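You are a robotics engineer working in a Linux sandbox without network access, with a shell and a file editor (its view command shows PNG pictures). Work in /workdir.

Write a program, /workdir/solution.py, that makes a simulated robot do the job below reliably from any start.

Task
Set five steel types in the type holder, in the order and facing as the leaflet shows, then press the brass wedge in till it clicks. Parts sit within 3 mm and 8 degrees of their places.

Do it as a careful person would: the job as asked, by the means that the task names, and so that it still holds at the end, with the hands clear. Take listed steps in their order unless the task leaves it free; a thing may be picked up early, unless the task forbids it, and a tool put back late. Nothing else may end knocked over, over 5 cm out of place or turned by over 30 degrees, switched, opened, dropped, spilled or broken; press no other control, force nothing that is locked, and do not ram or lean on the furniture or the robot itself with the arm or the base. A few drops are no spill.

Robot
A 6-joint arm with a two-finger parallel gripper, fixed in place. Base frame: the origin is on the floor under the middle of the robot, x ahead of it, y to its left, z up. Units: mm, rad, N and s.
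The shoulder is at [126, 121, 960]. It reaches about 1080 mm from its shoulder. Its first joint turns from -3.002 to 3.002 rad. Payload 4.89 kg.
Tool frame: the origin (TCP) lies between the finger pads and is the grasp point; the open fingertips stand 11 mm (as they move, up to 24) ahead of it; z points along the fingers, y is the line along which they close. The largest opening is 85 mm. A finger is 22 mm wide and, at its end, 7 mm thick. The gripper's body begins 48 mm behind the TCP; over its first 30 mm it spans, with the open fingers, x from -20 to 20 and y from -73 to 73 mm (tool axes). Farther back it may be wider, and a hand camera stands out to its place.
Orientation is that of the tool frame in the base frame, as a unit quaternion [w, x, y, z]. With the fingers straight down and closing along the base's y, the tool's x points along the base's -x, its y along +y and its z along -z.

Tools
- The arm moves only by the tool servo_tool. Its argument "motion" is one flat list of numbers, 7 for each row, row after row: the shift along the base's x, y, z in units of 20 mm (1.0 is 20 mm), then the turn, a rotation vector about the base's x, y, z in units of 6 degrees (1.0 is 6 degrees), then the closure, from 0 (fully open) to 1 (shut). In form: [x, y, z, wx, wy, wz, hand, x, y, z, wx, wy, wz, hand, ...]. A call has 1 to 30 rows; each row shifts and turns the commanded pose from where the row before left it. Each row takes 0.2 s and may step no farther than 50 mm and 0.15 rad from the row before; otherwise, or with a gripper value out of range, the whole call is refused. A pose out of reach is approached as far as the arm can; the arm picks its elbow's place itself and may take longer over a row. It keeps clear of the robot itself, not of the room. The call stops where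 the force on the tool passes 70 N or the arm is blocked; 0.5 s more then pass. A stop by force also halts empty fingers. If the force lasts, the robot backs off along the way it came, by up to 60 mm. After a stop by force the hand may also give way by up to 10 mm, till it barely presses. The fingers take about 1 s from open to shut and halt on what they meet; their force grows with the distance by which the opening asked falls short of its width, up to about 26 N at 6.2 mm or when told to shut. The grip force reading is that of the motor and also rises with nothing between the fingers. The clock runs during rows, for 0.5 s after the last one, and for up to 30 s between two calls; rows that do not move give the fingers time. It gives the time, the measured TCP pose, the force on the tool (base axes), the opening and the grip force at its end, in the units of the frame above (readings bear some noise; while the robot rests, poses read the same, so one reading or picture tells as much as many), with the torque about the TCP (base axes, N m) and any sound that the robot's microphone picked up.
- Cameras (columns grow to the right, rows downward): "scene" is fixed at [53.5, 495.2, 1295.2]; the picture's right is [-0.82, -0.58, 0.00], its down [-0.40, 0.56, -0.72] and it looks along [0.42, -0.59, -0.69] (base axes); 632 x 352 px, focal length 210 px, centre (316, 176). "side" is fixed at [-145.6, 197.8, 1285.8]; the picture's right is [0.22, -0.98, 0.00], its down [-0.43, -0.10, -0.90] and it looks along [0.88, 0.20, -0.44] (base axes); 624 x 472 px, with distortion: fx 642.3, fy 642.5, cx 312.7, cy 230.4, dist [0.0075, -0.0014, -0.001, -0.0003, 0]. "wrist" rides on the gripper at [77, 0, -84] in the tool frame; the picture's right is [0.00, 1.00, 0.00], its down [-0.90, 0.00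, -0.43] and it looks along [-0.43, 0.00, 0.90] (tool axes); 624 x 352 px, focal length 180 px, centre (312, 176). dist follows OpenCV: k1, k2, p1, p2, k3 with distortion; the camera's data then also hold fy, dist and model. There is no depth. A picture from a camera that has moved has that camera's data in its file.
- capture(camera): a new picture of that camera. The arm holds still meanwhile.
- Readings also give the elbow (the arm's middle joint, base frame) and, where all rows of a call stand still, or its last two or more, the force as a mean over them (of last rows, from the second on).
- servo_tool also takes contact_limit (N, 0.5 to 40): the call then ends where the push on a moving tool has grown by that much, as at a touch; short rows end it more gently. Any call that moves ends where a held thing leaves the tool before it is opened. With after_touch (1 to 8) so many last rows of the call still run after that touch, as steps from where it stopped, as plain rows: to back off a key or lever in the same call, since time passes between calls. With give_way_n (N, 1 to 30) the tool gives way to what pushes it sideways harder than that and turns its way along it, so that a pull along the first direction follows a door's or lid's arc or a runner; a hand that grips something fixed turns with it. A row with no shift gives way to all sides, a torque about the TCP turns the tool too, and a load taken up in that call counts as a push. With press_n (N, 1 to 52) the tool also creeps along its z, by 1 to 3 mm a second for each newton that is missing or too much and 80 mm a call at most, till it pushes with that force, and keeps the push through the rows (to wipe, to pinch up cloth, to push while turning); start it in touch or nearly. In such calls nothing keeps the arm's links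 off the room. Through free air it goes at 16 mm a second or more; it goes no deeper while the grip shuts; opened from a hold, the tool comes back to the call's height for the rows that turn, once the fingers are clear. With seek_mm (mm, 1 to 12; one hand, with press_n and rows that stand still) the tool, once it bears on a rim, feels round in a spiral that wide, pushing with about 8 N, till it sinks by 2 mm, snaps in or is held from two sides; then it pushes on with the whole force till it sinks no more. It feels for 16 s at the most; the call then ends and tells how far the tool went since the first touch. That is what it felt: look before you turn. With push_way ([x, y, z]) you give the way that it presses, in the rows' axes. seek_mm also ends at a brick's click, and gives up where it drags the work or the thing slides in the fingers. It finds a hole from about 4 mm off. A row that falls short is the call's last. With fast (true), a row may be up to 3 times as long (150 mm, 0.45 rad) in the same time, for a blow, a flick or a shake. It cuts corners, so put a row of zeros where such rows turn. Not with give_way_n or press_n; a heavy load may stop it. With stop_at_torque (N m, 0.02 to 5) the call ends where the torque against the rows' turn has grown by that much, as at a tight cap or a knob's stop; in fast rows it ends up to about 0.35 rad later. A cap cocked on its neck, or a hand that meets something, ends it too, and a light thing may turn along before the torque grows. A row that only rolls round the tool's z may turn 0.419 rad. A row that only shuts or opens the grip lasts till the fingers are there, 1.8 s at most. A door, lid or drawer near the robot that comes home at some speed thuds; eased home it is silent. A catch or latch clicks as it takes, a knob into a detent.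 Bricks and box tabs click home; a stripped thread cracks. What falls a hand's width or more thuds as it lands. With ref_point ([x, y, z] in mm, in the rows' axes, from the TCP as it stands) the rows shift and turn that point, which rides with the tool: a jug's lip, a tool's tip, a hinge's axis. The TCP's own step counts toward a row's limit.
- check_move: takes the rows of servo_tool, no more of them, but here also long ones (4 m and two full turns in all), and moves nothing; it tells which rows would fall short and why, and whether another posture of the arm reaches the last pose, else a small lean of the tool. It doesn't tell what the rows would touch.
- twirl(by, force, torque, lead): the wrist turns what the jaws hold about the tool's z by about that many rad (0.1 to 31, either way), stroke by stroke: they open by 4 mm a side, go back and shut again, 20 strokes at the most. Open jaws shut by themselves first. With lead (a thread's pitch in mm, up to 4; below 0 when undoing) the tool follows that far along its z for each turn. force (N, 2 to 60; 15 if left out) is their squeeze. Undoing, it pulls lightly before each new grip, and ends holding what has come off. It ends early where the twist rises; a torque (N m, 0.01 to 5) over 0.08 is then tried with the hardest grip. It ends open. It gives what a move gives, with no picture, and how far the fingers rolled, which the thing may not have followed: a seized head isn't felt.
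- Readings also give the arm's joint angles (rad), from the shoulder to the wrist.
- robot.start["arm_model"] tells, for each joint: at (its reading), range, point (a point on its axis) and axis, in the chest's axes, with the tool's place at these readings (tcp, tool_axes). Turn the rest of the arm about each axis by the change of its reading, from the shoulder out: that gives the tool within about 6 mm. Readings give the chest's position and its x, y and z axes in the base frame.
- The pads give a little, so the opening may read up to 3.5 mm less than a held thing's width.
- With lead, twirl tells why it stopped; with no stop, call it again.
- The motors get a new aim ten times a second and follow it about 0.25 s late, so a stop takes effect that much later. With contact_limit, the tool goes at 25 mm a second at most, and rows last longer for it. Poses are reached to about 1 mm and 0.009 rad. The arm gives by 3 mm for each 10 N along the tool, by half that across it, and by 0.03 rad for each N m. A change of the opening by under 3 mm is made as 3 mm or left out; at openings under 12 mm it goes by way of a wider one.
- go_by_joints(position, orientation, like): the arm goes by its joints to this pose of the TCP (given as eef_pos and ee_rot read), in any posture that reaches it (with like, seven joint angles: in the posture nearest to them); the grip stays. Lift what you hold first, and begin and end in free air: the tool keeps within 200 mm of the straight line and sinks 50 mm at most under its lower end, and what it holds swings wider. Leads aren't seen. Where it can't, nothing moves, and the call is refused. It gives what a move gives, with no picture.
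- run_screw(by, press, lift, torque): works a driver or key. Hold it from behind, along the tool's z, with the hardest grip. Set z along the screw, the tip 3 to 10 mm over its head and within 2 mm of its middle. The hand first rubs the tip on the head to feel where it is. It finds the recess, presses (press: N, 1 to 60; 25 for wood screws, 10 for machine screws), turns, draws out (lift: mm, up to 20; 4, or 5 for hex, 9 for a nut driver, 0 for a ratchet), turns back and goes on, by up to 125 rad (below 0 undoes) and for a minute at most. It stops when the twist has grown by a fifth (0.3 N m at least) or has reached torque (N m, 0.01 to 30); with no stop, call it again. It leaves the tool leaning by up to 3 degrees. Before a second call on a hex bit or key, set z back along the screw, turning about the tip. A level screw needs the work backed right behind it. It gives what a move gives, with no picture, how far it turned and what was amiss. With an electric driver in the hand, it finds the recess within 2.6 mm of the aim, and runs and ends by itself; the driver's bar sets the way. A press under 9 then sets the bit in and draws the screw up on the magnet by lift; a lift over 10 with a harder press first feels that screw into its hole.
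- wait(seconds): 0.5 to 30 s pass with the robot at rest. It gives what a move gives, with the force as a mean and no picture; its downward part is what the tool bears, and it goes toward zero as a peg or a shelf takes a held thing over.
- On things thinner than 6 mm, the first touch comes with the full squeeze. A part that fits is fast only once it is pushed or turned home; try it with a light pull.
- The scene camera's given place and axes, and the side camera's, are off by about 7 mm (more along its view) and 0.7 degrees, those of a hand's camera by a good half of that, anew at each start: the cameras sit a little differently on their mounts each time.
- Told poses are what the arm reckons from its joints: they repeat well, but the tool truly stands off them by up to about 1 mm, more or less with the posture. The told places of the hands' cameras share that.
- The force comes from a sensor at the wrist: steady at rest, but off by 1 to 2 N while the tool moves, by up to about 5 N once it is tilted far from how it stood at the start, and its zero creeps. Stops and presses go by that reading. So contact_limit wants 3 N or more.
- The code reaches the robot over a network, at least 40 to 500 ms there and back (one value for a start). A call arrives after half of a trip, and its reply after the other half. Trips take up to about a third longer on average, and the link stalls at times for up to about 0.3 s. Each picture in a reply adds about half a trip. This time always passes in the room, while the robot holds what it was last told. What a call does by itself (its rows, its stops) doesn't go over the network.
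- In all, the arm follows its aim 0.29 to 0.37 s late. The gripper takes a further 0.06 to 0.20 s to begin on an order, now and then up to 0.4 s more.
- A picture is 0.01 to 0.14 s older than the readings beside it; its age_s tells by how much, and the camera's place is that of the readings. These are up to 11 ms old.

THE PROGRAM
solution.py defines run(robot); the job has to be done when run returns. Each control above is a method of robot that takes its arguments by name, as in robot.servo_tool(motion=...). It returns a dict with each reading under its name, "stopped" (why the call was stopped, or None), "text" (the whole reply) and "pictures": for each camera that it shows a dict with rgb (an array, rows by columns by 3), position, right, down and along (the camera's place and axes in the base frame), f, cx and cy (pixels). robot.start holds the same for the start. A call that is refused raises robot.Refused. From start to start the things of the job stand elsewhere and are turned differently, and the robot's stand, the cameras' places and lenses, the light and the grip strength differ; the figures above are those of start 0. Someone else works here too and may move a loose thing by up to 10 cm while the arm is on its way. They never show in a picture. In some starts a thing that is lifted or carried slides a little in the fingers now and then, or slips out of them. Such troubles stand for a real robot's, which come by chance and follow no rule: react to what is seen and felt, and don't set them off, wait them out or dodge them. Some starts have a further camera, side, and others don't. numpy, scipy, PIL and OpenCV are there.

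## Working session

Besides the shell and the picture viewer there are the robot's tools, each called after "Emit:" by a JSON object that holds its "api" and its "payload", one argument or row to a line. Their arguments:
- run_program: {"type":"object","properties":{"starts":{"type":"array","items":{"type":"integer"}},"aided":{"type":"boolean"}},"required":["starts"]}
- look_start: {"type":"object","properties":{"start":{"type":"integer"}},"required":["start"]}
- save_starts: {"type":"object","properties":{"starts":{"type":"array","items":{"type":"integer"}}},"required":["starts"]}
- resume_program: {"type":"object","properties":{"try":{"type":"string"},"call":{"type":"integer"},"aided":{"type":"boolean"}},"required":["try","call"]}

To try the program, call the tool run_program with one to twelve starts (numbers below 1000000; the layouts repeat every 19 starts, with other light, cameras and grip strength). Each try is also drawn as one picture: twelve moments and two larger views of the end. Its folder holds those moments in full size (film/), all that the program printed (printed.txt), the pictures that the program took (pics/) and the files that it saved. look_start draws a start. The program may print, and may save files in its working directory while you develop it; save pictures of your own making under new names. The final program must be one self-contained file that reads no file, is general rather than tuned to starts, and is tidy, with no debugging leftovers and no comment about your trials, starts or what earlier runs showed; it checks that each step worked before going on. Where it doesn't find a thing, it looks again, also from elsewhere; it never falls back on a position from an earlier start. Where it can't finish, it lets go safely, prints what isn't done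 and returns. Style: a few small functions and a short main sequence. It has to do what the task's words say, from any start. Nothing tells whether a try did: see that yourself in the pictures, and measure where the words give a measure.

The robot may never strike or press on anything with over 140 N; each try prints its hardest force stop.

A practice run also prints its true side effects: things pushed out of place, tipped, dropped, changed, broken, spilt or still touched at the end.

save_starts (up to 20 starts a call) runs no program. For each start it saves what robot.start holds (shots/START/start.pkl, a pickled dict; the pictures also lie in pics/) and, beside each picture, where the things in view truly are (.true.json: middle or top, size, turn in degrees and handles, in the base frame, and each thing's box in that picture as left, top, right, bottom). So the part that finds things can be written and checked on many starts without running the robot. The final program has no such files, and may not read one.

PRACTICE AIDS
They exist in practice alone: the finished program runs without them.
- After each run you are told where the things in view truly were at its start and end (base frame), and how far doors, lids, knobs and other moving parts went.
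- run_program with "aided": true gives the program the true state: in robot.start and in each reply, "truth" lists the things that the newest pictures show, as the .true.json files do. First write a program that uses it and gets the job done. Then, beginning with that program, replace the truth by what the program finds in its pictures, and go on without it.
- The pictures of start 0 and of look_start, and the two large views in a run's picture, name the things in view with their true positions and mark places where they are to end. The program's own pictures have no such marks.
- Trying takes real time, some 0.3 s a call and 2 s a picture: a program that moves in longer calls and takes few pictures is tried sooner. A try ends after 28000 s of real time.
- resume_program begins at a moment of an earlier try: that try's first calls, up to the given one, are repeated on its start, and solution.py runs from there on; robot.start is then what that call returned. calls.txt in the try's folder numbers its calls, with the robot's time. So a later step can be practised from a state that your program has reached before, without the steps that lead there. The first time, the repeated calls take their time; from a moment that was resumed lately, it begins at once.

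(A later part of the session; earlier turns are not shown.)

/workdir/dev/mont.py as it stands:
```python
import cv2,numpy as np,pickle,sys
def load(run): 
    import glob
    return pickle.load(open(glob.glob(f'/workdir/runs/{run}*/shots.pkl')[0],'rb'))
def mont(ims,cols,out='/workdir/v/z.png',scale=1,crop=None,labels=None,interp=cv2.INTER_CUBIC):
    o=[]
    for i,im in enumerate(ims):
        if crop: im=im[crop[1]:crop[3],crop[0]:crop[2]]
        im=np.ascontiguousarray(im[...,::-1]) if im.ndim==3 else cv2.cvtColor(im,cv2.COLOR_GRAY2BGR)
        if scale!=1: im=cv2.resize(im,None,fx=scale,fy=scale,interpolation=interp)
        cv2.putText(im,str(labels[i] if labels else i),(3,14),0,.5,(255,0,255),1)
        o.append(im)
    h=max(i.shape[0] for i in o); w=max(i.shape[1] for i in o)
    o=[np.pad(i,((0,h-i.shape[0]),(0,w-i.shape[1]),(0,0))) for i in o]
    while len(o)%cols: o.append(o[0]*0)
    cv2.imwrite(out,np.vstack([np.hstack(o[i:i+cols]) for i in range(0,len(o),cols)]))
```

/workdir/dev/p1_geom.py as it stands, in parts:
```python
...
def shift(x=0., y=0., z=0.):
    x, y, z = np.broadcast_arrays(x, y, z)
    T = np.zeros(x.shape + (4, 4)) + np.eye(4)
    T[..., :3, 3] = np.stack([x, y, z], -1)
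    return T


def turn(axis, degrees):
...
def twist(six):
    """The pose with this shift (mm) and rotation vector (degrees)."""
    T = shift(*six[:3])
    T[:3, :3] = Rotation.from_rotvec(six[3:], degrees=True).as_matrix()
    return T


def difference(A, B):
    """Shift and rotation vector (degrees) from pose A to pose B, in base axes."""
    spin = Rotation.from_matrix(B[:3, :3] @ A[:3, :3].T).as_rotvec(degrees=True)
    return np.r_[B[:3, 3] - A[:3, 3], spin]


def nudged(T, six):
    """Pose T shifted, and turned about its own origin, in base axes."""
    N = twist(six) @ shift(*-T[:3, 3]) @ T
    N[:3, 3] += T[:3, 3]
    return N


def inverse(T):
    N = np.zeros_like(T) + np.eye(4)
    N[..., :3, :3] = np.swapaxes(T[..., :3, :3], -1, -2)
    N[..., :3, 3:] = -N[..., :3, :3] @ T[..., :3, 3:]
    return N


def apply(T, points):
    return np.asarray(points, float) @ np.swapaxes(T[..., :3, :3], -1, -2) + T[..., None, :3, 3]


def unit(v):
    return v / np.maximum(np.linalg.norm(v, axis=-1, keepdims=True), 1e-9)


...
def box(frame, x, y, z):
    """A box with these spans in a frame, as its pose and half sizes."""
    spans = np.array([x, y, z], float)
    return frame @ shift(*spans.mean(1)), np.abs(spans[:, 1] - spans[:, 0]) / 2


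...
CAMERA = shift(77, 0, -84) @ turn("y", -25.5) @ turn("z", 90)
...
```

View /workdir/v/z.png

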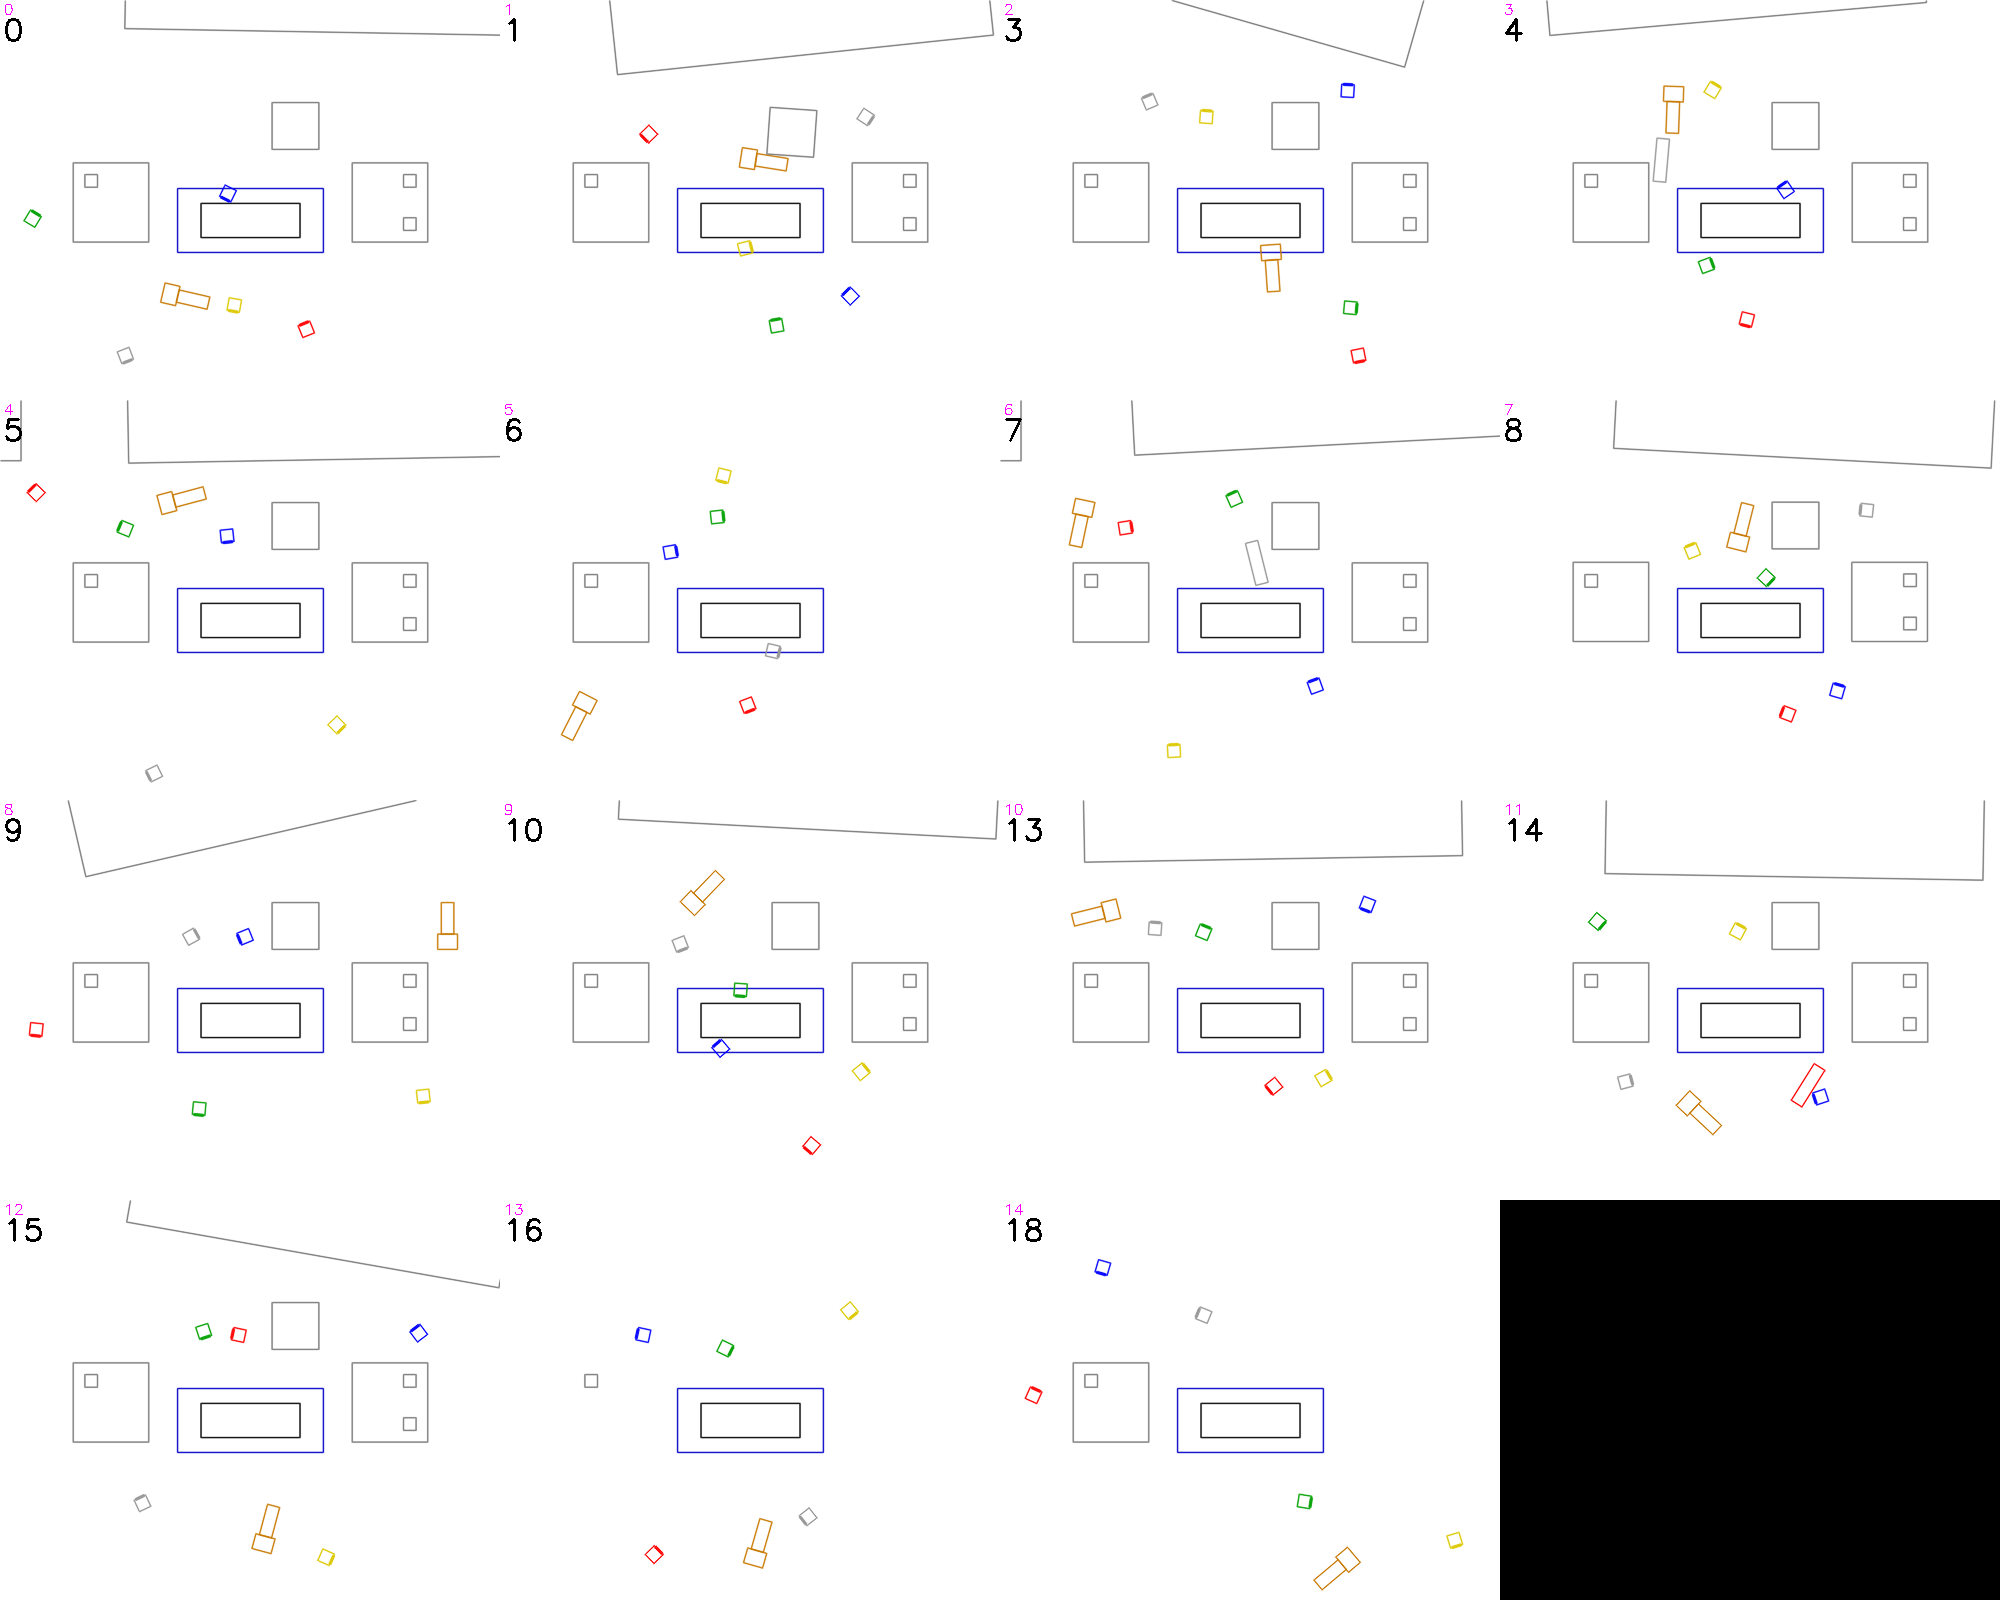

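```bash
cd /workdir/dev; python -c "
from mont import *
ims=[];lab=[]
for r,n in [('008_start4','white'),('009_start7','white'),('009_start14','red'),('009_start3','brass'),('009_start9','brass'),('009_start0','blue')]:
    S=pickle.load(open(f'/workdir/runs/{r}/shots.pkl','rb'))
    for s in S:
        if s['tag'].startswith(n):
            t=[t for t in s['truth'] if t['name']==s['tag']][0]
            im=s['rgb'].copy(); a=np.radians(t['yaw']); p=np.array(t['centre'])+32*np.array([np.cos(a),np.sin(a),0])-s['position']
            u=np.array([p@s['right'],p@s['down']])/(p@s['along'])*s['f']+[s['cx'],s['cy']]
            cv2.circle(im,tuple(np.int32(u)),2,(0,255,0),-1)
            ims.append(im); lab.append(f'{r} {t[\"yaw\"]} {t[\"tilt\"]}')
mont(ims,4,scale=2.5,crop=(232,50,392,200),labels=lab)
"
```

```text
(no output)
```

View /workdir/v/z.png

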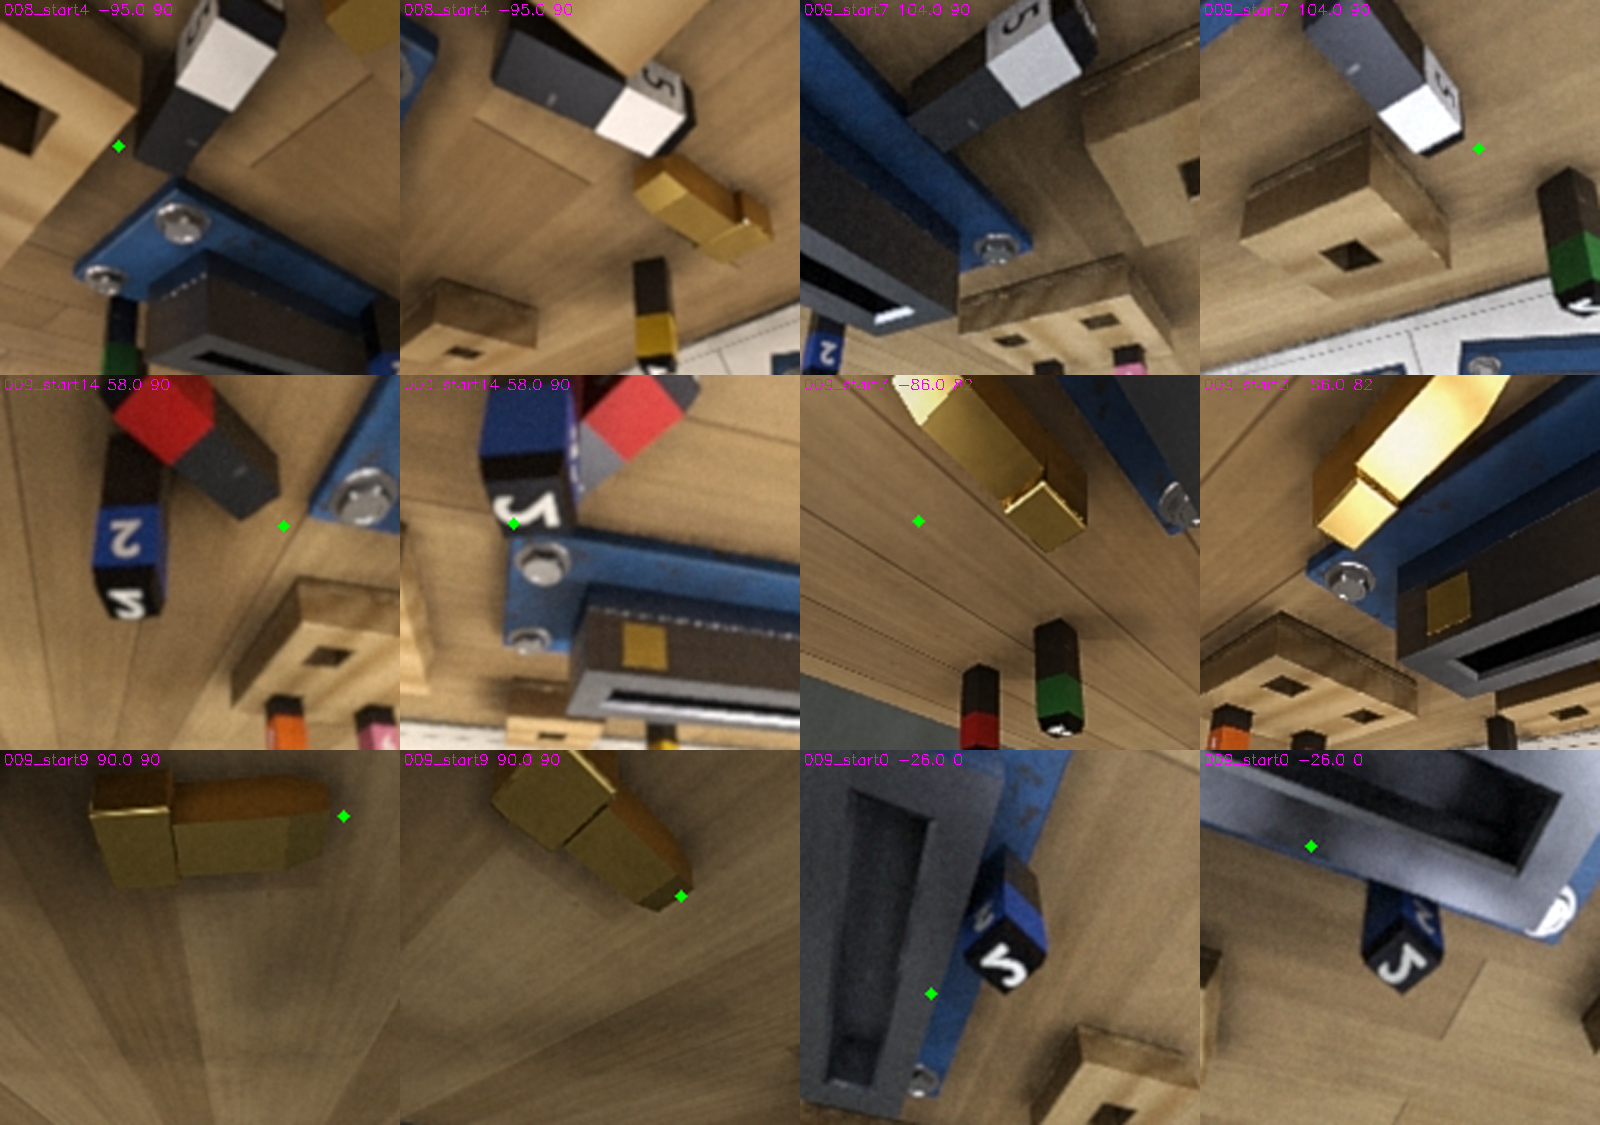

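```bash
cd /workdir/dev; cat > data.py <<'EOF'
import glob,pickle,re
RUNS=sorted(glob.glob('/workdir/runs/00[89]_start*')+glob.glob('/workdir/runs/010_start*'),key=lambda r:int(r.split('start')[1]))
def each(only=None):
    for r in RUNS:
        st=int(r.split('start')[1])
        if only and st not in only: continue
        try: yield st,pickle.load(open(r+'/shots.pkl','rb')),pickle.load(open(r+'/H.pkl','rb'))
        except FileNotFoundError: pass
EOF
python -c "
from mont import *; from data import *
D=list(each())
mont([S[7]['rgb'] for st,S,H in D],3,labels=[d[0] for d in D],crop=(0,0,624,260))
for st in list(range(19))+[1000,2001,31337,54321,777777,999998]:
    s=pickle.load(open(f'/workdir/shots/{st}/start.pkl','rb')); print(st,s['eef_pos'],s['ee_rot'],round(s['pictures']['wrist']['f']),s['pictures']['wrist']['rgb'].shape[:2],list(s['pictures']),end=' | ')
"
```

```text
0 [508.0, -92.2, 1045.1] [0.0, 0.0, 1.0, 0.0] 180 (352, 624) ['scene', 'wrist', 'side'] | 1 [586.1, 208.6, 1073.8] [0.0, 0.0, 1.0, 0.0] 180 (352, 624) ['scene', 'wrist', 'side'] | 2 [333.1, 429.4, 1005.3] [0.0, 0.0, 1.0, 0.0] 180 (352, 624) ['scene', 'wrist', 'side'] | 3 [505.1, 242.2, 999.6] [0.0, 0.0, 1.0, -0.001] 180 (352, 624) ['scene', 'wrist', 'side'] | 4 [441.7, 376.3, 1054.4] [0.0, 0.0, 1.0, 0.0] 180 (352, 624) ['scene', 'wrist', 'side'] | 5 [215.6, 497.3, 1017.9] [0.0, 0.0, 1.0, 0.0] 180 (352, 624) ['scene', 'wrist', 'side'] | 6 [565.2, 293.0, 999.7] [0.0, -0.002, 1.0, 0.0] 180 (352, 624) ['scene', 'wrist', 'side'] | 7 [191.0, 483.1, 1050.8] [0.0, 0.001, 1.0, 0.0] 180 (352, 624) ['scene', 'wrist', 'side'] | 8 [273.7, 435.5, 1036.7] [0.001, -0.001, 1.0, 0.0] 180 (352, 624) ['scene', 'wrist', 'side'] | 9 [538.8, 155.0, 1024.2] [0.0, 0.001, 1.0, 0.003] 180 (352, 624) ['scene', 'wrist', 'side']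 | 10 [228.8, -464.2, 1093.2] [0.0, 0.0, 1.0, 0.0] 180 (352, 624) ['scene', 'wrist', 'side'] | 11 [555.2, 76.4, 1088.2] [0.0, 0.0, 1.0, 0.0] 180 (352, 624) ['scene', 'wrist', 'side'] | 12 [311.8, 323.3, 1054.0] [0.0, 0.001, 1.0, 0.0] 180 (352, 624) ['scene', 'wrist', 'side'] | 13 [33.9, 489.9, 1092.6] [0.0, 0.001, 1.0, 0.0] 180 (352, 624) ['scene', 'wrist', 'side'] | 14 [422.1, 385.6, 1017.4] [0.0, 0.001, 1.0, 0.0] 180 (352, 624) ['scene', 'wrist', 'side'] | 15 [288.2, 355.5, 1026.0] [0.0, 0.0, 1.0, -0.001] 180 (352, 624) ['scene', 'wrist', 'side'] | 16 [282.7, 326.6, 994.4] [0.0, -0.001, 1.0, 0.001] 180 (352, 624) ['scene', 'wrist', 'side'] | 17 [273.9, 424.7, 1023.2] [-0.001, 0.001, 1.0, 0.0] 180 (352, 624) ['scene', 'wrist', 'side'] | 18 [410.5, 436.3, 1051.5] [0.001, 0.001, 1.0, 0.0] 180 (352, 624) ['scene', 'wrist', 'side'] | 1000 [497.2, 369.8, 1072.4] [0.001, 0.0, 1.0, 0.0] 180 (352, 624) ['scene', 'wrist', 'side'] | 2001 [261.2, 412.3, 1005.9] [-0.001, 0.0, 1.0, 0.0] 180 (352, 624) ['scene', 'wrist', 'side'] | 31337 [371.9, 281.2, 993.6] [0.001, -0.002, 1.0, -0.001] 180 (352, 624) ['scene', 'wrist', 'side'] | 54321 [440.7, -92.4, 1013.1] [0.0, 0.001, 1.0, 0.0] 180 (352, 624) ['scene', 'wrist', 'side'] | 777777 [559.9, -19.3, 1077.9] [-0.001, 0.0, 1.0, 0.0] 180 (352, 624) ['scene', 'wrist', 'side'] | 999998 [150.3, 579.6, 1027.3] [0.0, 0.0, 1.0, -0.001] 180 (352, 624) ['scene', 'wrist', 'side'] | 
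```

View /workdir/v/z.png

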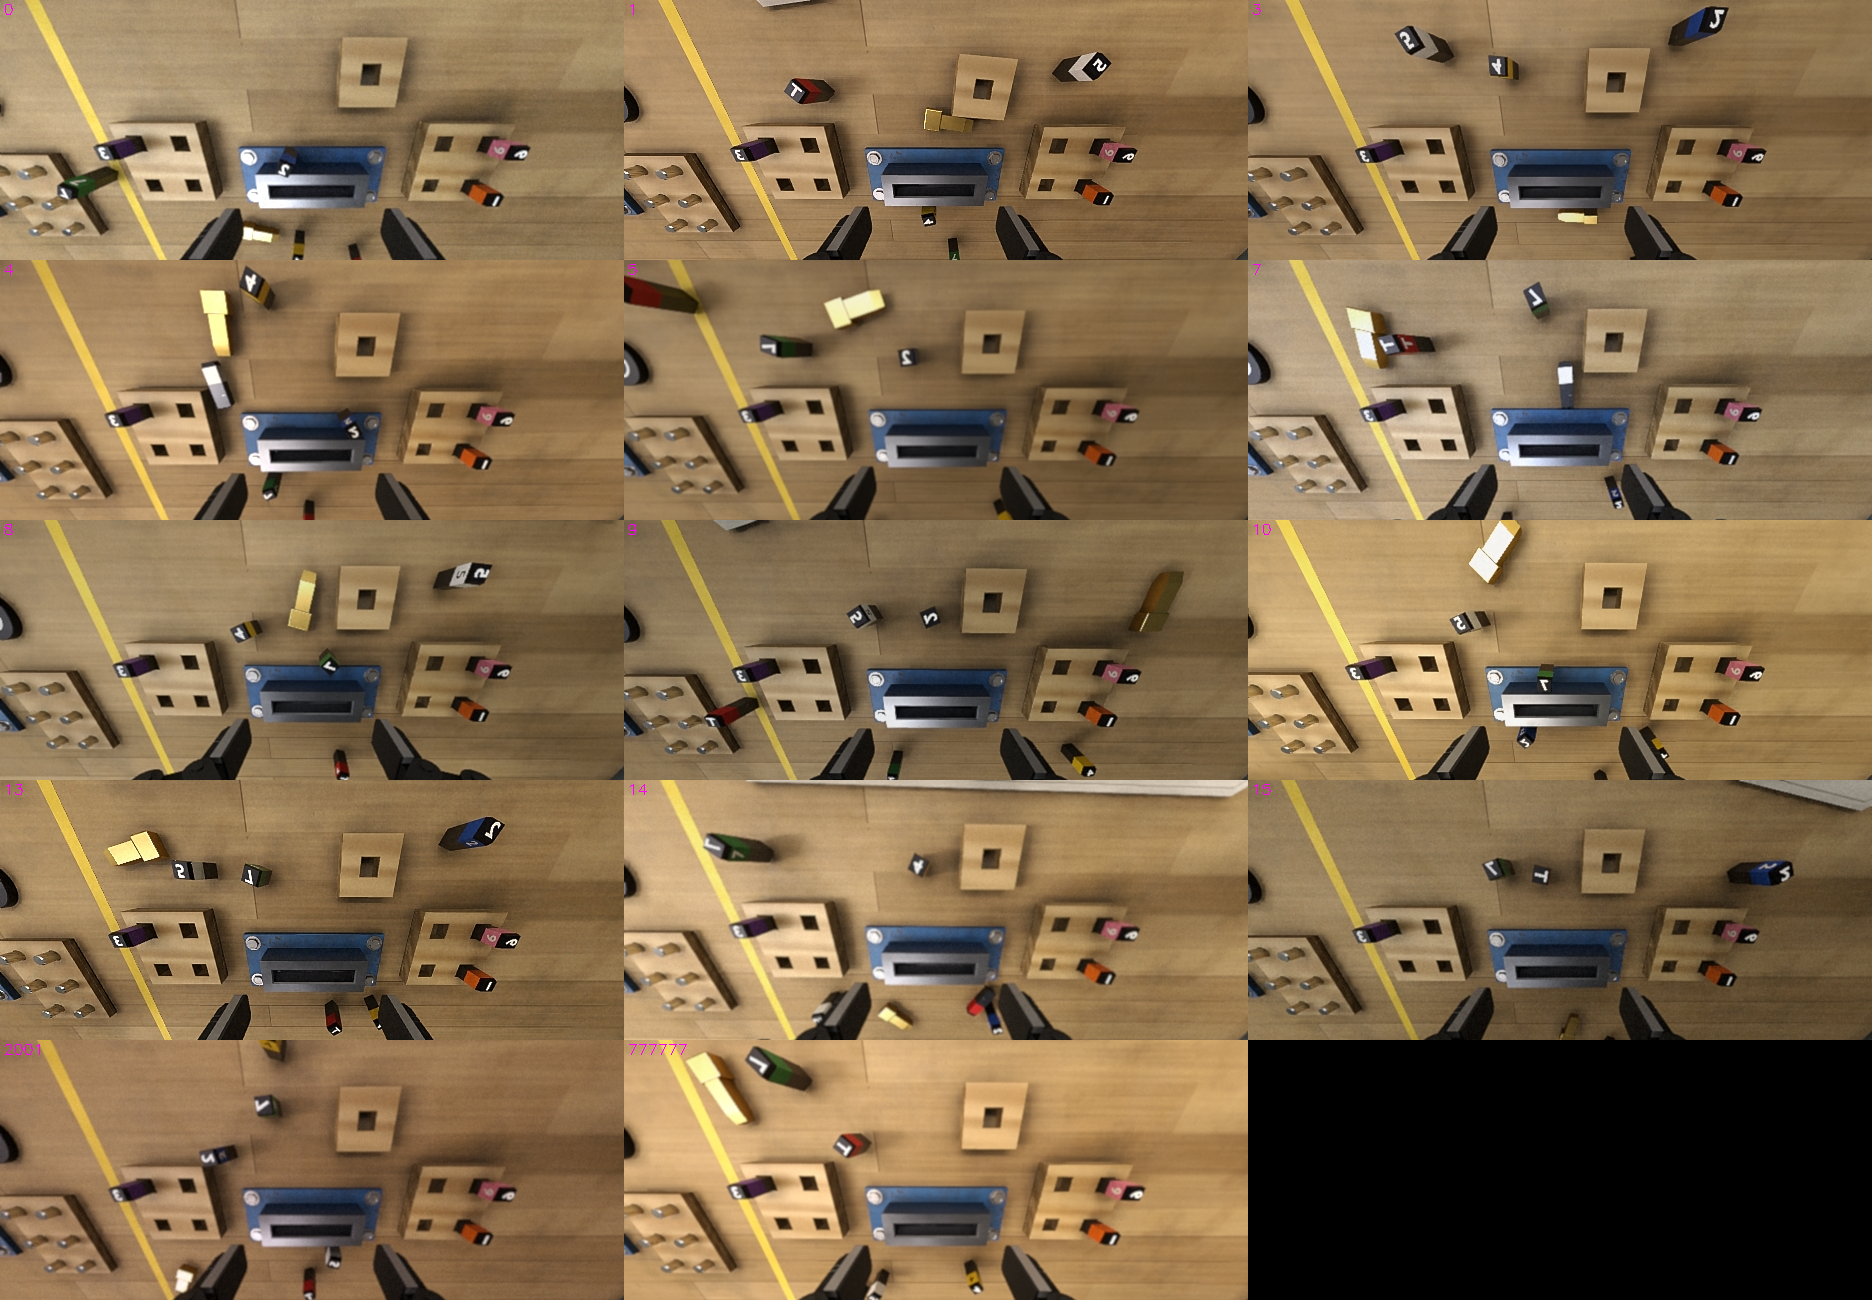

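```bash
cd /workdir/dev; cat > p3_see.py <<'EOF'


# ---------------------------------------------------------------- pictures

CLEAR_ROWS = 192


class View:
    """A picture of the hand camera, with its colours as logarithms relative to the bench's wood."""

    mount = CAMERA

    def __init__(self, picture, tool, rows=CLEAR_ROWS):
        self.tool, self.rows, self.f = tool, rows, picture["f"]
        self.centre = np.array([picture["cx"], picture["cy"]]) - .5
        rgb = picture["rgb"].astype(np.float32) + 10
        log = np.log(rgb)
        r, g, b = np.moveaxis(log, -1, 0)
        woody = (r - g > .08) & (r - g < .45) & (g - b > .15) & (g - b < .7) & (g > 4)
        wood = np.median(rgb[woody], axis=0) if woody.sum() > 500 else np.float32([170, 135, 95])
        r, g, b = np.moveaxis(log - np.log(wood), -1, 0)
        self.colour = np.dstack([r - g, b - g, np.log((rgb / wood).mean(2))])
        self.shade = np.sqrt(rgb / wood)

    @property
    def eye(self):
        return (self.tool @ self.mount)[:3, 3]

    def project(self, points, mount=None):
        p = apply(inverse(self.tool @ (self.mount if mount is None else mount)), points)
        return self.centre + self.f * p[..., :2] / np.maximum(p[..., 2:], 1e-3)

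    def frames(self, uv):
        return np.all((uv > 2) & (uv < [self.colour.shape[1] - 3, self.rows]), axis=-1)

    def sees(self, points, boxes):
        """Which points lie in the picture and behind none of the boxes."""
        seen = self.frames(self.project(points))
        for frame, half in boxes:
            back = inverse(frame)
            eye = apply(back, [self.eye])
            ray = apply(back, points[seen]) - eye + 1e-9
            a, b = (.2 - half - eye) / ray, (half - .2 - eye) / ray
            enter, leave = np.minimum(a, b).max(1), np.maximum(a, b).min(1)
            seen[seen] = (enter > leave) | (enter > 1) | (leave < 0)
        return seen


def sample(image, uv):
    flat = np.float32(uv).reshape(-1, 2)
    padded = np.resize(flat, (len(flat) // 1000 + 1, 1000, 2))
    values = cv2.remap(image, padded, None, cv2.INTER_LINEAR, borderMode=cv2.BORDER_REPLICATE)
    return values.reshape(-1, *image.shape[2:])[:len(flat)].reshape(uv.shape[:-1] + image.shape[2:])


# ---------------------------------------------------------------- fitting shapes to edges

def rim(x, y, z):
    return np.array([[-x, -y, z], [x, -y, z], [x, y, z], [-x, y, z]], float)


class Shape:
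    """Solid boxes, and points with directions along the edges of stacks of rectangular rims."""

    def __init__(self, solids, *stacks, step=2.5):
        self.solids = solids
        ends = [pair for rims in stacks for r in rims for pair in zip(r, np.roll(r, 1, 0))]
        ends += [pair for rims in stacks for r, s in zip(rims, rims[1:]) for pair in zip(r, s)]
        counts = [int(np.linalg.norm(b - a) / step) for a, b in ends]
        self.points = np.array([a + (b - a) * (i + .5) / n for (a, b), n in zip(ends, counts) for i in range(n)])
        self.ways = np.repeat([unit(b - a) for a, b in ends], counts, axis=0)

    def boxes(self, pose):
        return [box(pose, *spans) for spans in self.solids]


def nearest_edges(image, uv, along, reach):
    """Offset across each edge point to the strongest step of colour near it, and that step's weight."""
    across = along[:, ::-1] * [1, -1]
    steps = np.arange(-reach - .75, reach + .8, .25)
    strip = (uv[:, None, None] + steps[:, None, None] * across[:, None, None]
             + np.array([-1, 0, 1])[:, None] * along[:, None, None])
    profile = sample(image, strip).mean(2)
    slope = np.linalg.norm(profile[:, 6:] - profile[:, :-6], axis=-1)
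    best = np.argmax(slope * np.exp(-.5 * (steps[3:-3] / reach / 1.5) ** 2), axis=1)
    inner = np.clip(best, 1, slope.shape[1] - 2)
    left, peak, right = (slope[np.arange(len(uv)), inner + k] for k in (-1, 0, 1))
    offset = steps[3:-3][inner] + np.clip((right - left) / (8 * np.maximum(2 * peak - left - right, 1e-6)), -.25, .25)
    return across, offset, (best == inner) * peak ** 2 / (peak ** 2 + .12 ** 2)


def fit(shape, pose, views, freedom, reaches, others=(), image=lambda view: view.shade, calibrate=False):
    """Moves the pose, and the camera's mount if asked, till the shape's edges lie on those in the views.

    Freedom gives the spread allowed for shift and turn. Returns the pose and the share of edges met.
    """
    spread = np.r_[freedom, np.array([3, 3, 8, .6, .6, .6]) * calibrate]
    free = np.diag(spread)[spread > 0] / 100
    moved = np.zeros(len(free))
    for reach in reaches:
        rows = []
        for view in views:
            seen = view.sees(apply(pose, shape.points), shape.boxes(pose) + list(others))
            if seen.sum() < 5:
                continue
            local = shape.points[seen]
            uv = view.project(apply(pose, local))
            along = unit(view.project(apply(pose, local + shape.ways[seen])) - uv)
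            across, offset, weight = nearest_edges(image(view), uv, along, reach)
            trials = [view.project(apply(nudged(pose, d[:6]), local), View.mount @ twist(d[6:])) for d in free]
            rows.append(np.c_[100 * np.sum((trials - uv) * across, axis=-1).T, offset, weight])
        if not rows:
            return pose, 0.
        rows = np.vstack(rows)
        J, offset, weight, step = rows[:, :-2], rows[:, -2], rows[:, -1], 0 * moved
        for _ in range(4):
            w = weight / (1 + ((offset - J @ step) / (.3 * reach)) ** 2)
            step = np.linalg.solve(J.T * w @ J + np.eye(len(free)), J.T * w @ offset - moved)
        moved += step
        change = 100 * step @ free
        pose, View.mount = nudged(pose, change[:6]), View.mount @ twist(change[6:])
    return pose, float(np.mean(weight * np.exp(-2 * (offset - J @ step) ** 2)))
EOF
cat > vis.py <<'EOF'
exec(open('/workdir/dev/p1_geom.py').read()); exec(open('/workdir/dev/p3_see.py').read())
from mont import mont
from data import each
import time,pickle
np.set_printoptions(precision=2,suppress=True,linewidth=170)
def mk(s):
    v=View(s,s['pose']); v.rgb=s['rgb']; v.tag=s['tag']; v.truth=s['truth']; return v
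def draw(view,items,scale=4,size=(150,100),others=(),at=None):
    P=np.vstack([apply(p,s.points) for s,p in items]); c=view.project(P).mean(0) if at is None else view.project(np.array([at]))[0]
    o=np.clip(c,-999,999)-np.array(size)/2
    M=np.array([[scale,0,-o[0]*scale],[0,scale,-o[1]*scale]])
    im=cv2.warpAffine(view.rgb,M,(int(size[0]*scale),int(size[1]*scale)),flags=cv2.INTER_CUBIC)
    for s,p in items:
        P=apply(p,s.points); ok=view.sees(P,s.boxes(p)+list(others))
        for u in (view.project(P[ok])-o)*scale: cv2.circle(im,(int(u[0]*16),int(u[1]*16)),12,(0,255,0),-1,cv2.LINE_AA,4)
    return im
EOF
cat > t1.py <<'EOF'
from vis import *
sol=[((-81,81),(-35.5,35.5),(0,8)),((-55,55),(-19,19),(8,42))]
PLATE=Shape(sol,[rim(81,35.5,8)])
HOLDER=Shape(sol,[rim(81,35.5,0),rim(81,35.5,8)],[rim(55,19,8),rim(55,19,42)],[rim(44.2,8.5,42)])
rng=np.random.default_rng(0); out={}
for st,S,H in each():
    V=[mk(s) for s in S[1:8]]; View.mount=CAMERA; t=time.time()
    P=nudged(H,np.r_[rng.normal(size=2)*4,0,0,0,rng.normal()*3])
    blue=lambda v: np.clip(v.colour[...,1:2]-v.colour[...,:1],0,1.2).repeat(2,2)
    P,q0=fit(PLATE,P,V,[10,10,3,0,0,5],[10,8,6,4,3],image=blue,calibrate=True)
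    P,q=fit(HOLDER,P,V,[10,10,3,0,0,5],[3,2,2,1.5,1.5,1.5],calibrate=True)
    print(st,difference(H,P),difference(np.eye(4),inverse(CAMERA)@View.mount),round(q0,2),round(q,2),round(time.time()-t,2))
    out[st]=(P,View.mount)
    if st==1: mont([draw(v,[(HOLDER,P)],size=(190,150),scale=3.4) for v in V[1:]],3)
pickle.dump(out,open('cal.pkl','wb'))
EOF
python t1.py
```

```text
0 [-0.17  0.22  3.77  0.    0.    0.04] [-1.08  5.14  6.9   0.57  0.31 -0.14] 0.67 0.47 0.14
1 [ 0.27 -0.21 -0.28  0.    0.    0.06] [ 0.61 -1.41 -0.38 -0.91  0.24  0.  ] 0.71 0.61 0.15
3 [ 0.11 -0.75  2.09  0.    0.   -0.12] [-1.08  2.9  -0.01  0.11  0.11  0.04] 0.79 0.6 0.13
4 [ 0.09 -0.18  3.64  0.    0.   -0.13] [-0.71  1.15 -1.67  0.78  0.33 -0.01] 0.67 0.45 0.14
5 [-0.04 -0.13  2.66  0.    0.    0.1 ] [-2.26  4.54 -4.62  0.82  0.22 -0.25] 0.71 0.44 0.15
7 [-0.09 -0.48  1.14  0.    0.    0.11] [ 0.04  3.79 -3.62  0.3   0.06 -0.06] 0.74 0.51 0.15
8 [ 0.56  1.17  2.7   0.    0.   -0.09] [-0.29  4.63 -6.62 -0.55  0.11  0.03] 0.71 0.53 0.15
9 [0.2  0.51 2.05 0.   0.   0.03] [-1.31  1.63 -1.13  0.37  0.12 -0.14] 0.76 0.55 0.15
10 [ 0.04  0.15  0.38  0.    0.   -0.14] [ 4.03  0.59  3.65 -0.46 -0.08 -0.25] 0.65 0.57 0.15
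13 [ 0.19 -0.33  2.1   0.    0.   -0.23] [-1.23 -3.2   0.47 -0.09 -0.11  0.07] 0.82 0.63 0.14
14 [ 0.37 -0.6   1.09  0.    0.   -0.13] [ 0.25  5.23  0.39  0.18  0.06 -0.43] 0.73 0.43 0.15
15 [-0.38 -0.35  0.85  0.    0.    0.08] [ 1.52  0.93 -1.13  0.02  0.31 -0.12] 0.76 0.54 0.14
2001 [ 0.65 -1.5   0.9   0.    0.   -0.15] [ 1.59  4.64 -0.62  0.43 -0.26  0.07] 0.62 0.41 0.13
777777 [-0.26 -0.56  2.25  0.    0.    0.14] [-1.59  4.83  1.92  0.32  0.27 -0.24] 0.69 0.44 0.14
```

View /workdir/v/z.png

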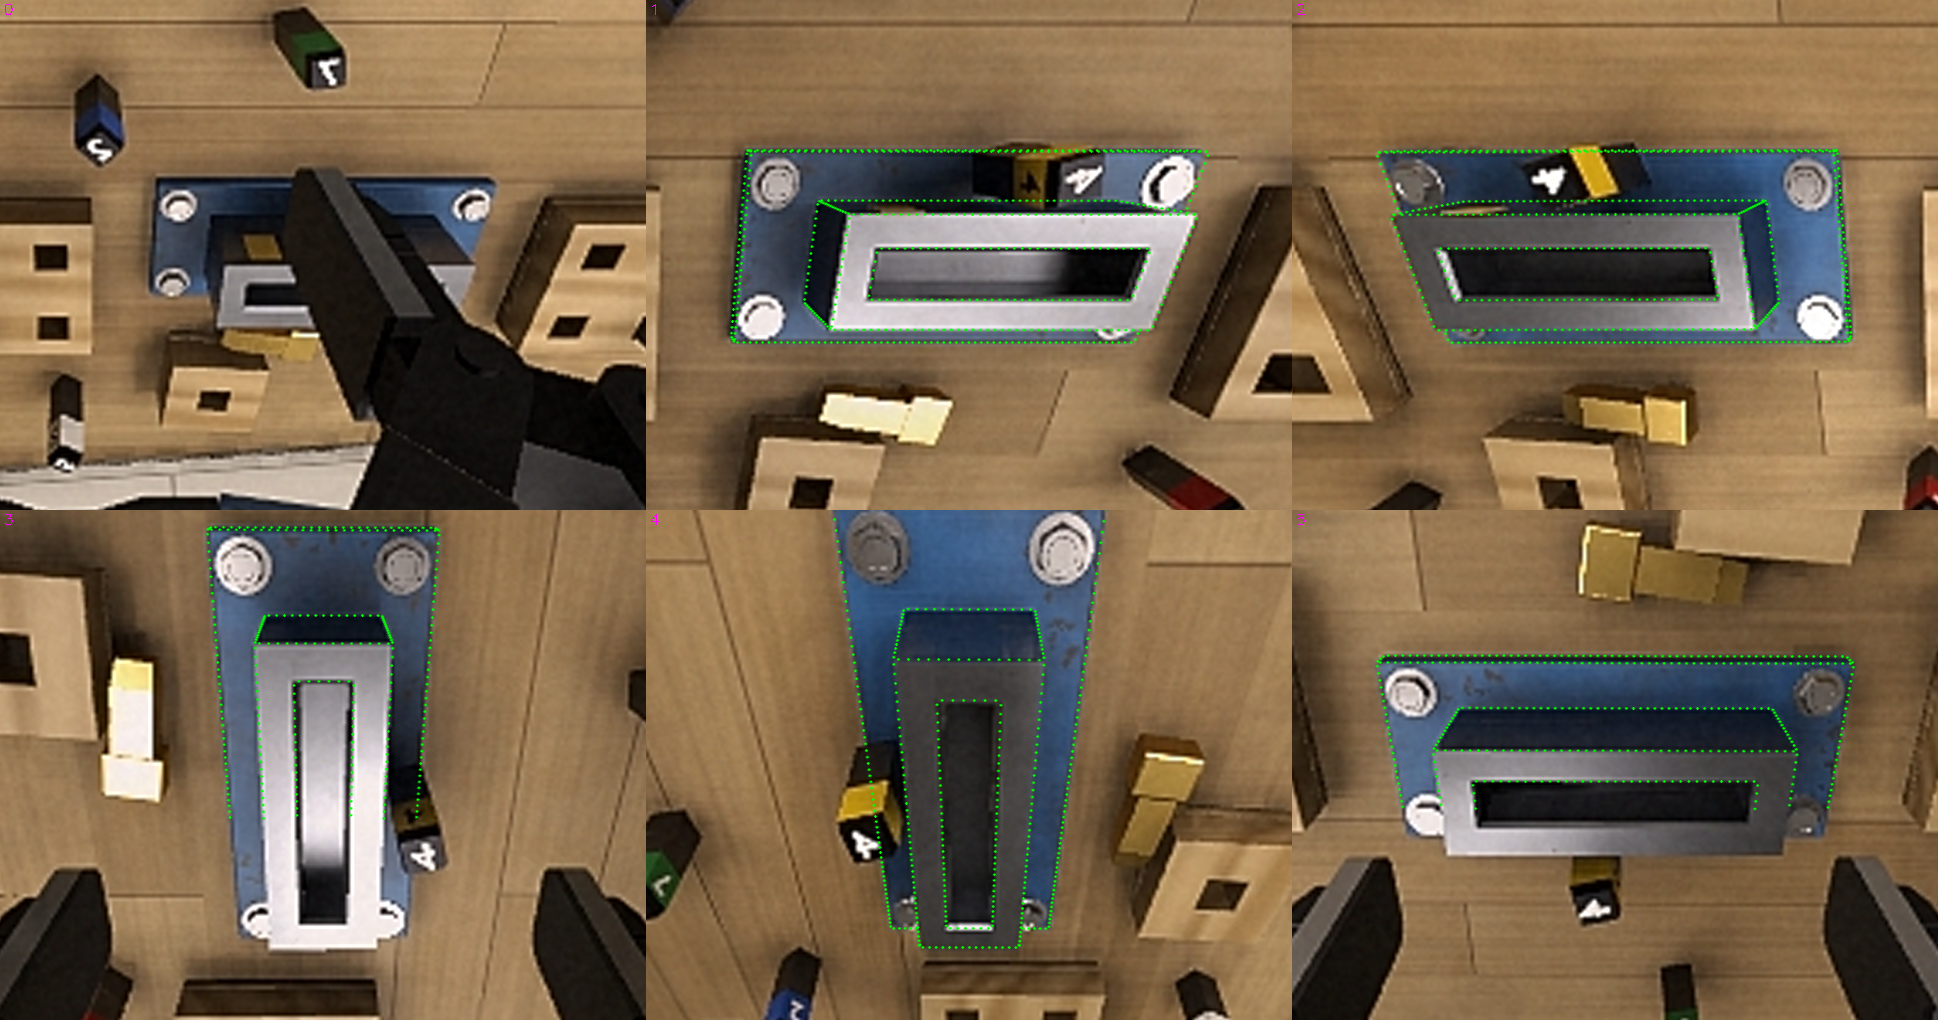

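```bash
cd /workdir/dev; cat >> vis.py <<'EOF'
def dimfit(build,p,cases,iters=3,reach=1.5):
    """cases: list of (pose,mount,views,others). LSQ of dims with poses held."""
    p=np.array(p,float)
    for it in range(iters):
        sh=build(p); alt=[build(p+1e-4*e) for e in np.eye(len(p))]; R=[]
        for pose,mount,views,others in cases:
            View.mount=mount
            for v in views:
                ok=v.sees(apply(pose,sh.points),sh.boxes(pose)+list(others))
                if ok.sum()<5: continue
                uv=v.project(apply(pose,sh.points[ok])); al=unit(v.project(apply(pose,sh.points[ok]+sh.ways[ok]))-uv)
                ac,off,w=nearest_edges(v.shade,uv,al,reach)
                J=np.array([((v.project(apply(pose,a.points[ok]))-uv)*ac).sum(1)/1e-4 for a in alt]).T
                R.append(np.c_[J,off,w])
        R=np.vstack(R); J,off,w=R[:,:-2],R[:,-2],R[:,-1]; s=0*p
        for _ in range(6):
            ww=w/(1+((off-J@s)/.45)**2); s=np.linalg.solve(J.T*ww@J+np.eye(len(p))*.1,J.T*ww@off)
        p=p+s
    return p
EOF
cat > t2.py <<'EOF'
from vis import *
def build(p):
    a,b,c,d,e,f,g,h=p
    return Shape([((-a,a),(-b,b),(0,c)),((-d,d),(-e,e),(c,f))],[rim(a,b,0),rim(a,b,c)],[rim(d,e,c),rim(d,e,f)],[rim(g,h,f)])
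p=[81.01,35.51,8.01,55.01,19.01,42.02,44.21,8.51]
cal=pickle.load(open('cal.pkl','rb')); D={st:([mk(s) for s in S[1:]],H) for st,S,H in each()}
for it in range(3):
    cases=[]
    for st,(V,H) in D.items():
        P,View.mount=cal[st]; dz=P[2,3]-740; P=shift(z=-dz)@P; View.mount=shift(z=dz)@View.mount
        P,q=fit(build(p),P,V,[10,10,0,0,0,5],[3,2,1.5,1.5,1.5],calibrate=True); cal[st]=P,View.mount; cases.append((P,View.mount,V,[]))
    p=dimfit(build,p,cases); print(p)
pickle.dump(cal,open('cal.pkl','wb'))
for st,(V,H) in D.items():
    P,View.mount=cal[st]; M=View.mount
    Q,q=fit(build(p),P,V,[10,10,10,0,0,5],[2,1.5,1.5,1.5,1.5,1.5],calibrate=True)
    print(st,difference(H,P)[[0,1,5]],difference(np.eye(4),inverse(CAMERA)@M),round(q,2),'free z',round(Q[2,3]-740,2),np.median([v.project(apply(P,[[0,0,0]]))[0,0]*0 for v in V]))
EOF
python t2.py
```

```text
[81.41 35.71  6.94 54.96 19.04 42.22 44.41  8.6 ]
[81.5  35.76  6.73 54.98 19.06 42.24 44.45  8.63]
[81.52 35.78  6.67 54.99 19.07 42.22 44.47  8.64]
0 [-0.14  0.11  0.08] [-0.85  1.06  9.39 -0.01  0.23 -0.14] 0.43 free z 1.16 0.0
1 [ 0.02 -0.08 -0.03] [ 1.15 -1.73 -1.82 -1.    0.11  0.03] 0.61 free z 1.67 0.0
3 [ 0.42 -0.79 -0.04] [-1.25  1.07  0.78 -0.06  0.17 -0.05] 0.59 free z 0.64 0.0
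4 [ 0.03 -0.25 -0.1 ] [-0.05 -2.96  0.78  0.19  0.15 -0.04] 0.42 free z 0.43 0.0
5 [ 0.   -0.12  0.07] [-1.69  0.7  -2.86  0.24  0.04 -0.19] 0.41 free z 1.97 0.0
7 [ 0.08 -0.54 -0.06] [ 0.67  1.64 -3.08 -0.1  -0.1   0.01] 0.49 free z 0.55 0.0
8 [0.88 0.69 0.06] [-0.05  3.43 -5.45 -0.5   0.04 -0.08] 0.5 free z 1.6 0.0
9 [ 0.33  0.37 -0.06] [-0.69 -1.04 -0.27 -0.04 -0.02 -0.09] 0.53 free z 2.0 0.0
10 [-0.01  0.11 -0.05] [ 3.66  0.76  3.53 -0.3   0.03 -0.23] 0.56 free z 1.08 0.0
13 [ 0.58 -0.35 -0.06] [-1.47 -3.99  1.53  0.   -0.05 -0.08] 0.59 free z 0.18 0.0
14 [ 0.41 -0.6  -0.  ] [ 0.65  3.06  0.57 -0.18 -0.05 -0.5 ] 0.4 free z 0.91 0.0
15 [-0.39 -0.39  0.11] [ 1.6   0.08 -1.2  -0.07  0.25 -0.09] 0.51 free z 0.27 0.0
2001 [ 0.5  -1.59 -0.1 ] [ 1.56  1.99 -0.7  -0.1  -0.21  0.09] 0.37 free z 0.13 0.0
777777 [-0.36 -0.44  0.09] [-1.08  2.21  2.93 -0.06  0.13 -0.23] 0.42 free z 1.49 0.0
```

```bash
cd /workdir/dev; cat > t3.py <<'EOF'
from vis import *
def build(p):
    a,foot,fz,b0,b1,top,tz=p
    return Shape([((-a,a),(-a,a),(fz,b1)),((-top,top),(-top,top),(-24,tz))],[rim(foot,foot,-24),rim(a,a,fz),rim(a,a,b0),rim(a,a,b1),rim(top,top,tz)],step=1.9)
p=[7.01,5.5,-22.01,2.01,19.01,6.01,24.01]
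cal=pickle.load(open('cal.pkl','rb')); D={st:[mk(s) for s in S[1:]] for st,S,H in each()}
sol=[((-81,81),(-35.5,35.5),(0,8)),((-55,55),(-19,19),(8,42))]
for it in range(2):
    cases=[]; E=[]; poses={}
    for st,V in D.items():
        H,View.mount=cal[st]; others=[box(H,*s) for s in sol]
        for n in ['white','blue','green','yellow','red']:
            C=[v for v in V if v.tag.startswith(n)]
            t=[t for t in C[0].truth if t['name']==C[0].tag][0]
            if t['tilt']: continue
            T=shift(*t['centre'])@turn('z',t['yaw'])
            P,q=fit(build(p),T,C,[3,3,0,0,0,10],[2,1.5,1.5,1.5],others); E.append(np.r_[difference(T,P)[[0,1,5]],q]); cases.append((P,View.mount,C,others)); poses[st,n]=P
    p=dimfit(build,p,cases); E=np.array(E); print(p,E.mean(0),E.std(0),np.abs(E).max(0),E[:,3].min())
pickle.dump(poses,open('poses.pkl','wb'))
ims=[]
for P,M,C,o in cases[::4][:12]:
    View.mount=M; ims+=[draw(v,[(build(p),P)],size=(44,70),scale=5.4,others=o) for v in C]
mont(ims,8)
EOF
python t3.py
```

```text
[  6.9    6.62 -22.96   1.29  18.73   5.86  22.94] [ 0.06 -0.16  0.2   0.49] [0.37 0.59 0.87 0.09] [0.95 1.69 3.42 0.68] 0.33260516879289476
[  6.91   6.67 -23.12   1.15  18.61   5.88  22.84] [ 0.12 -0.11  0.12  0.59] [0.37 0.61 0.62 0.08] [1.04 1.78 2.18 0.71] 0.38402340636833127
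```

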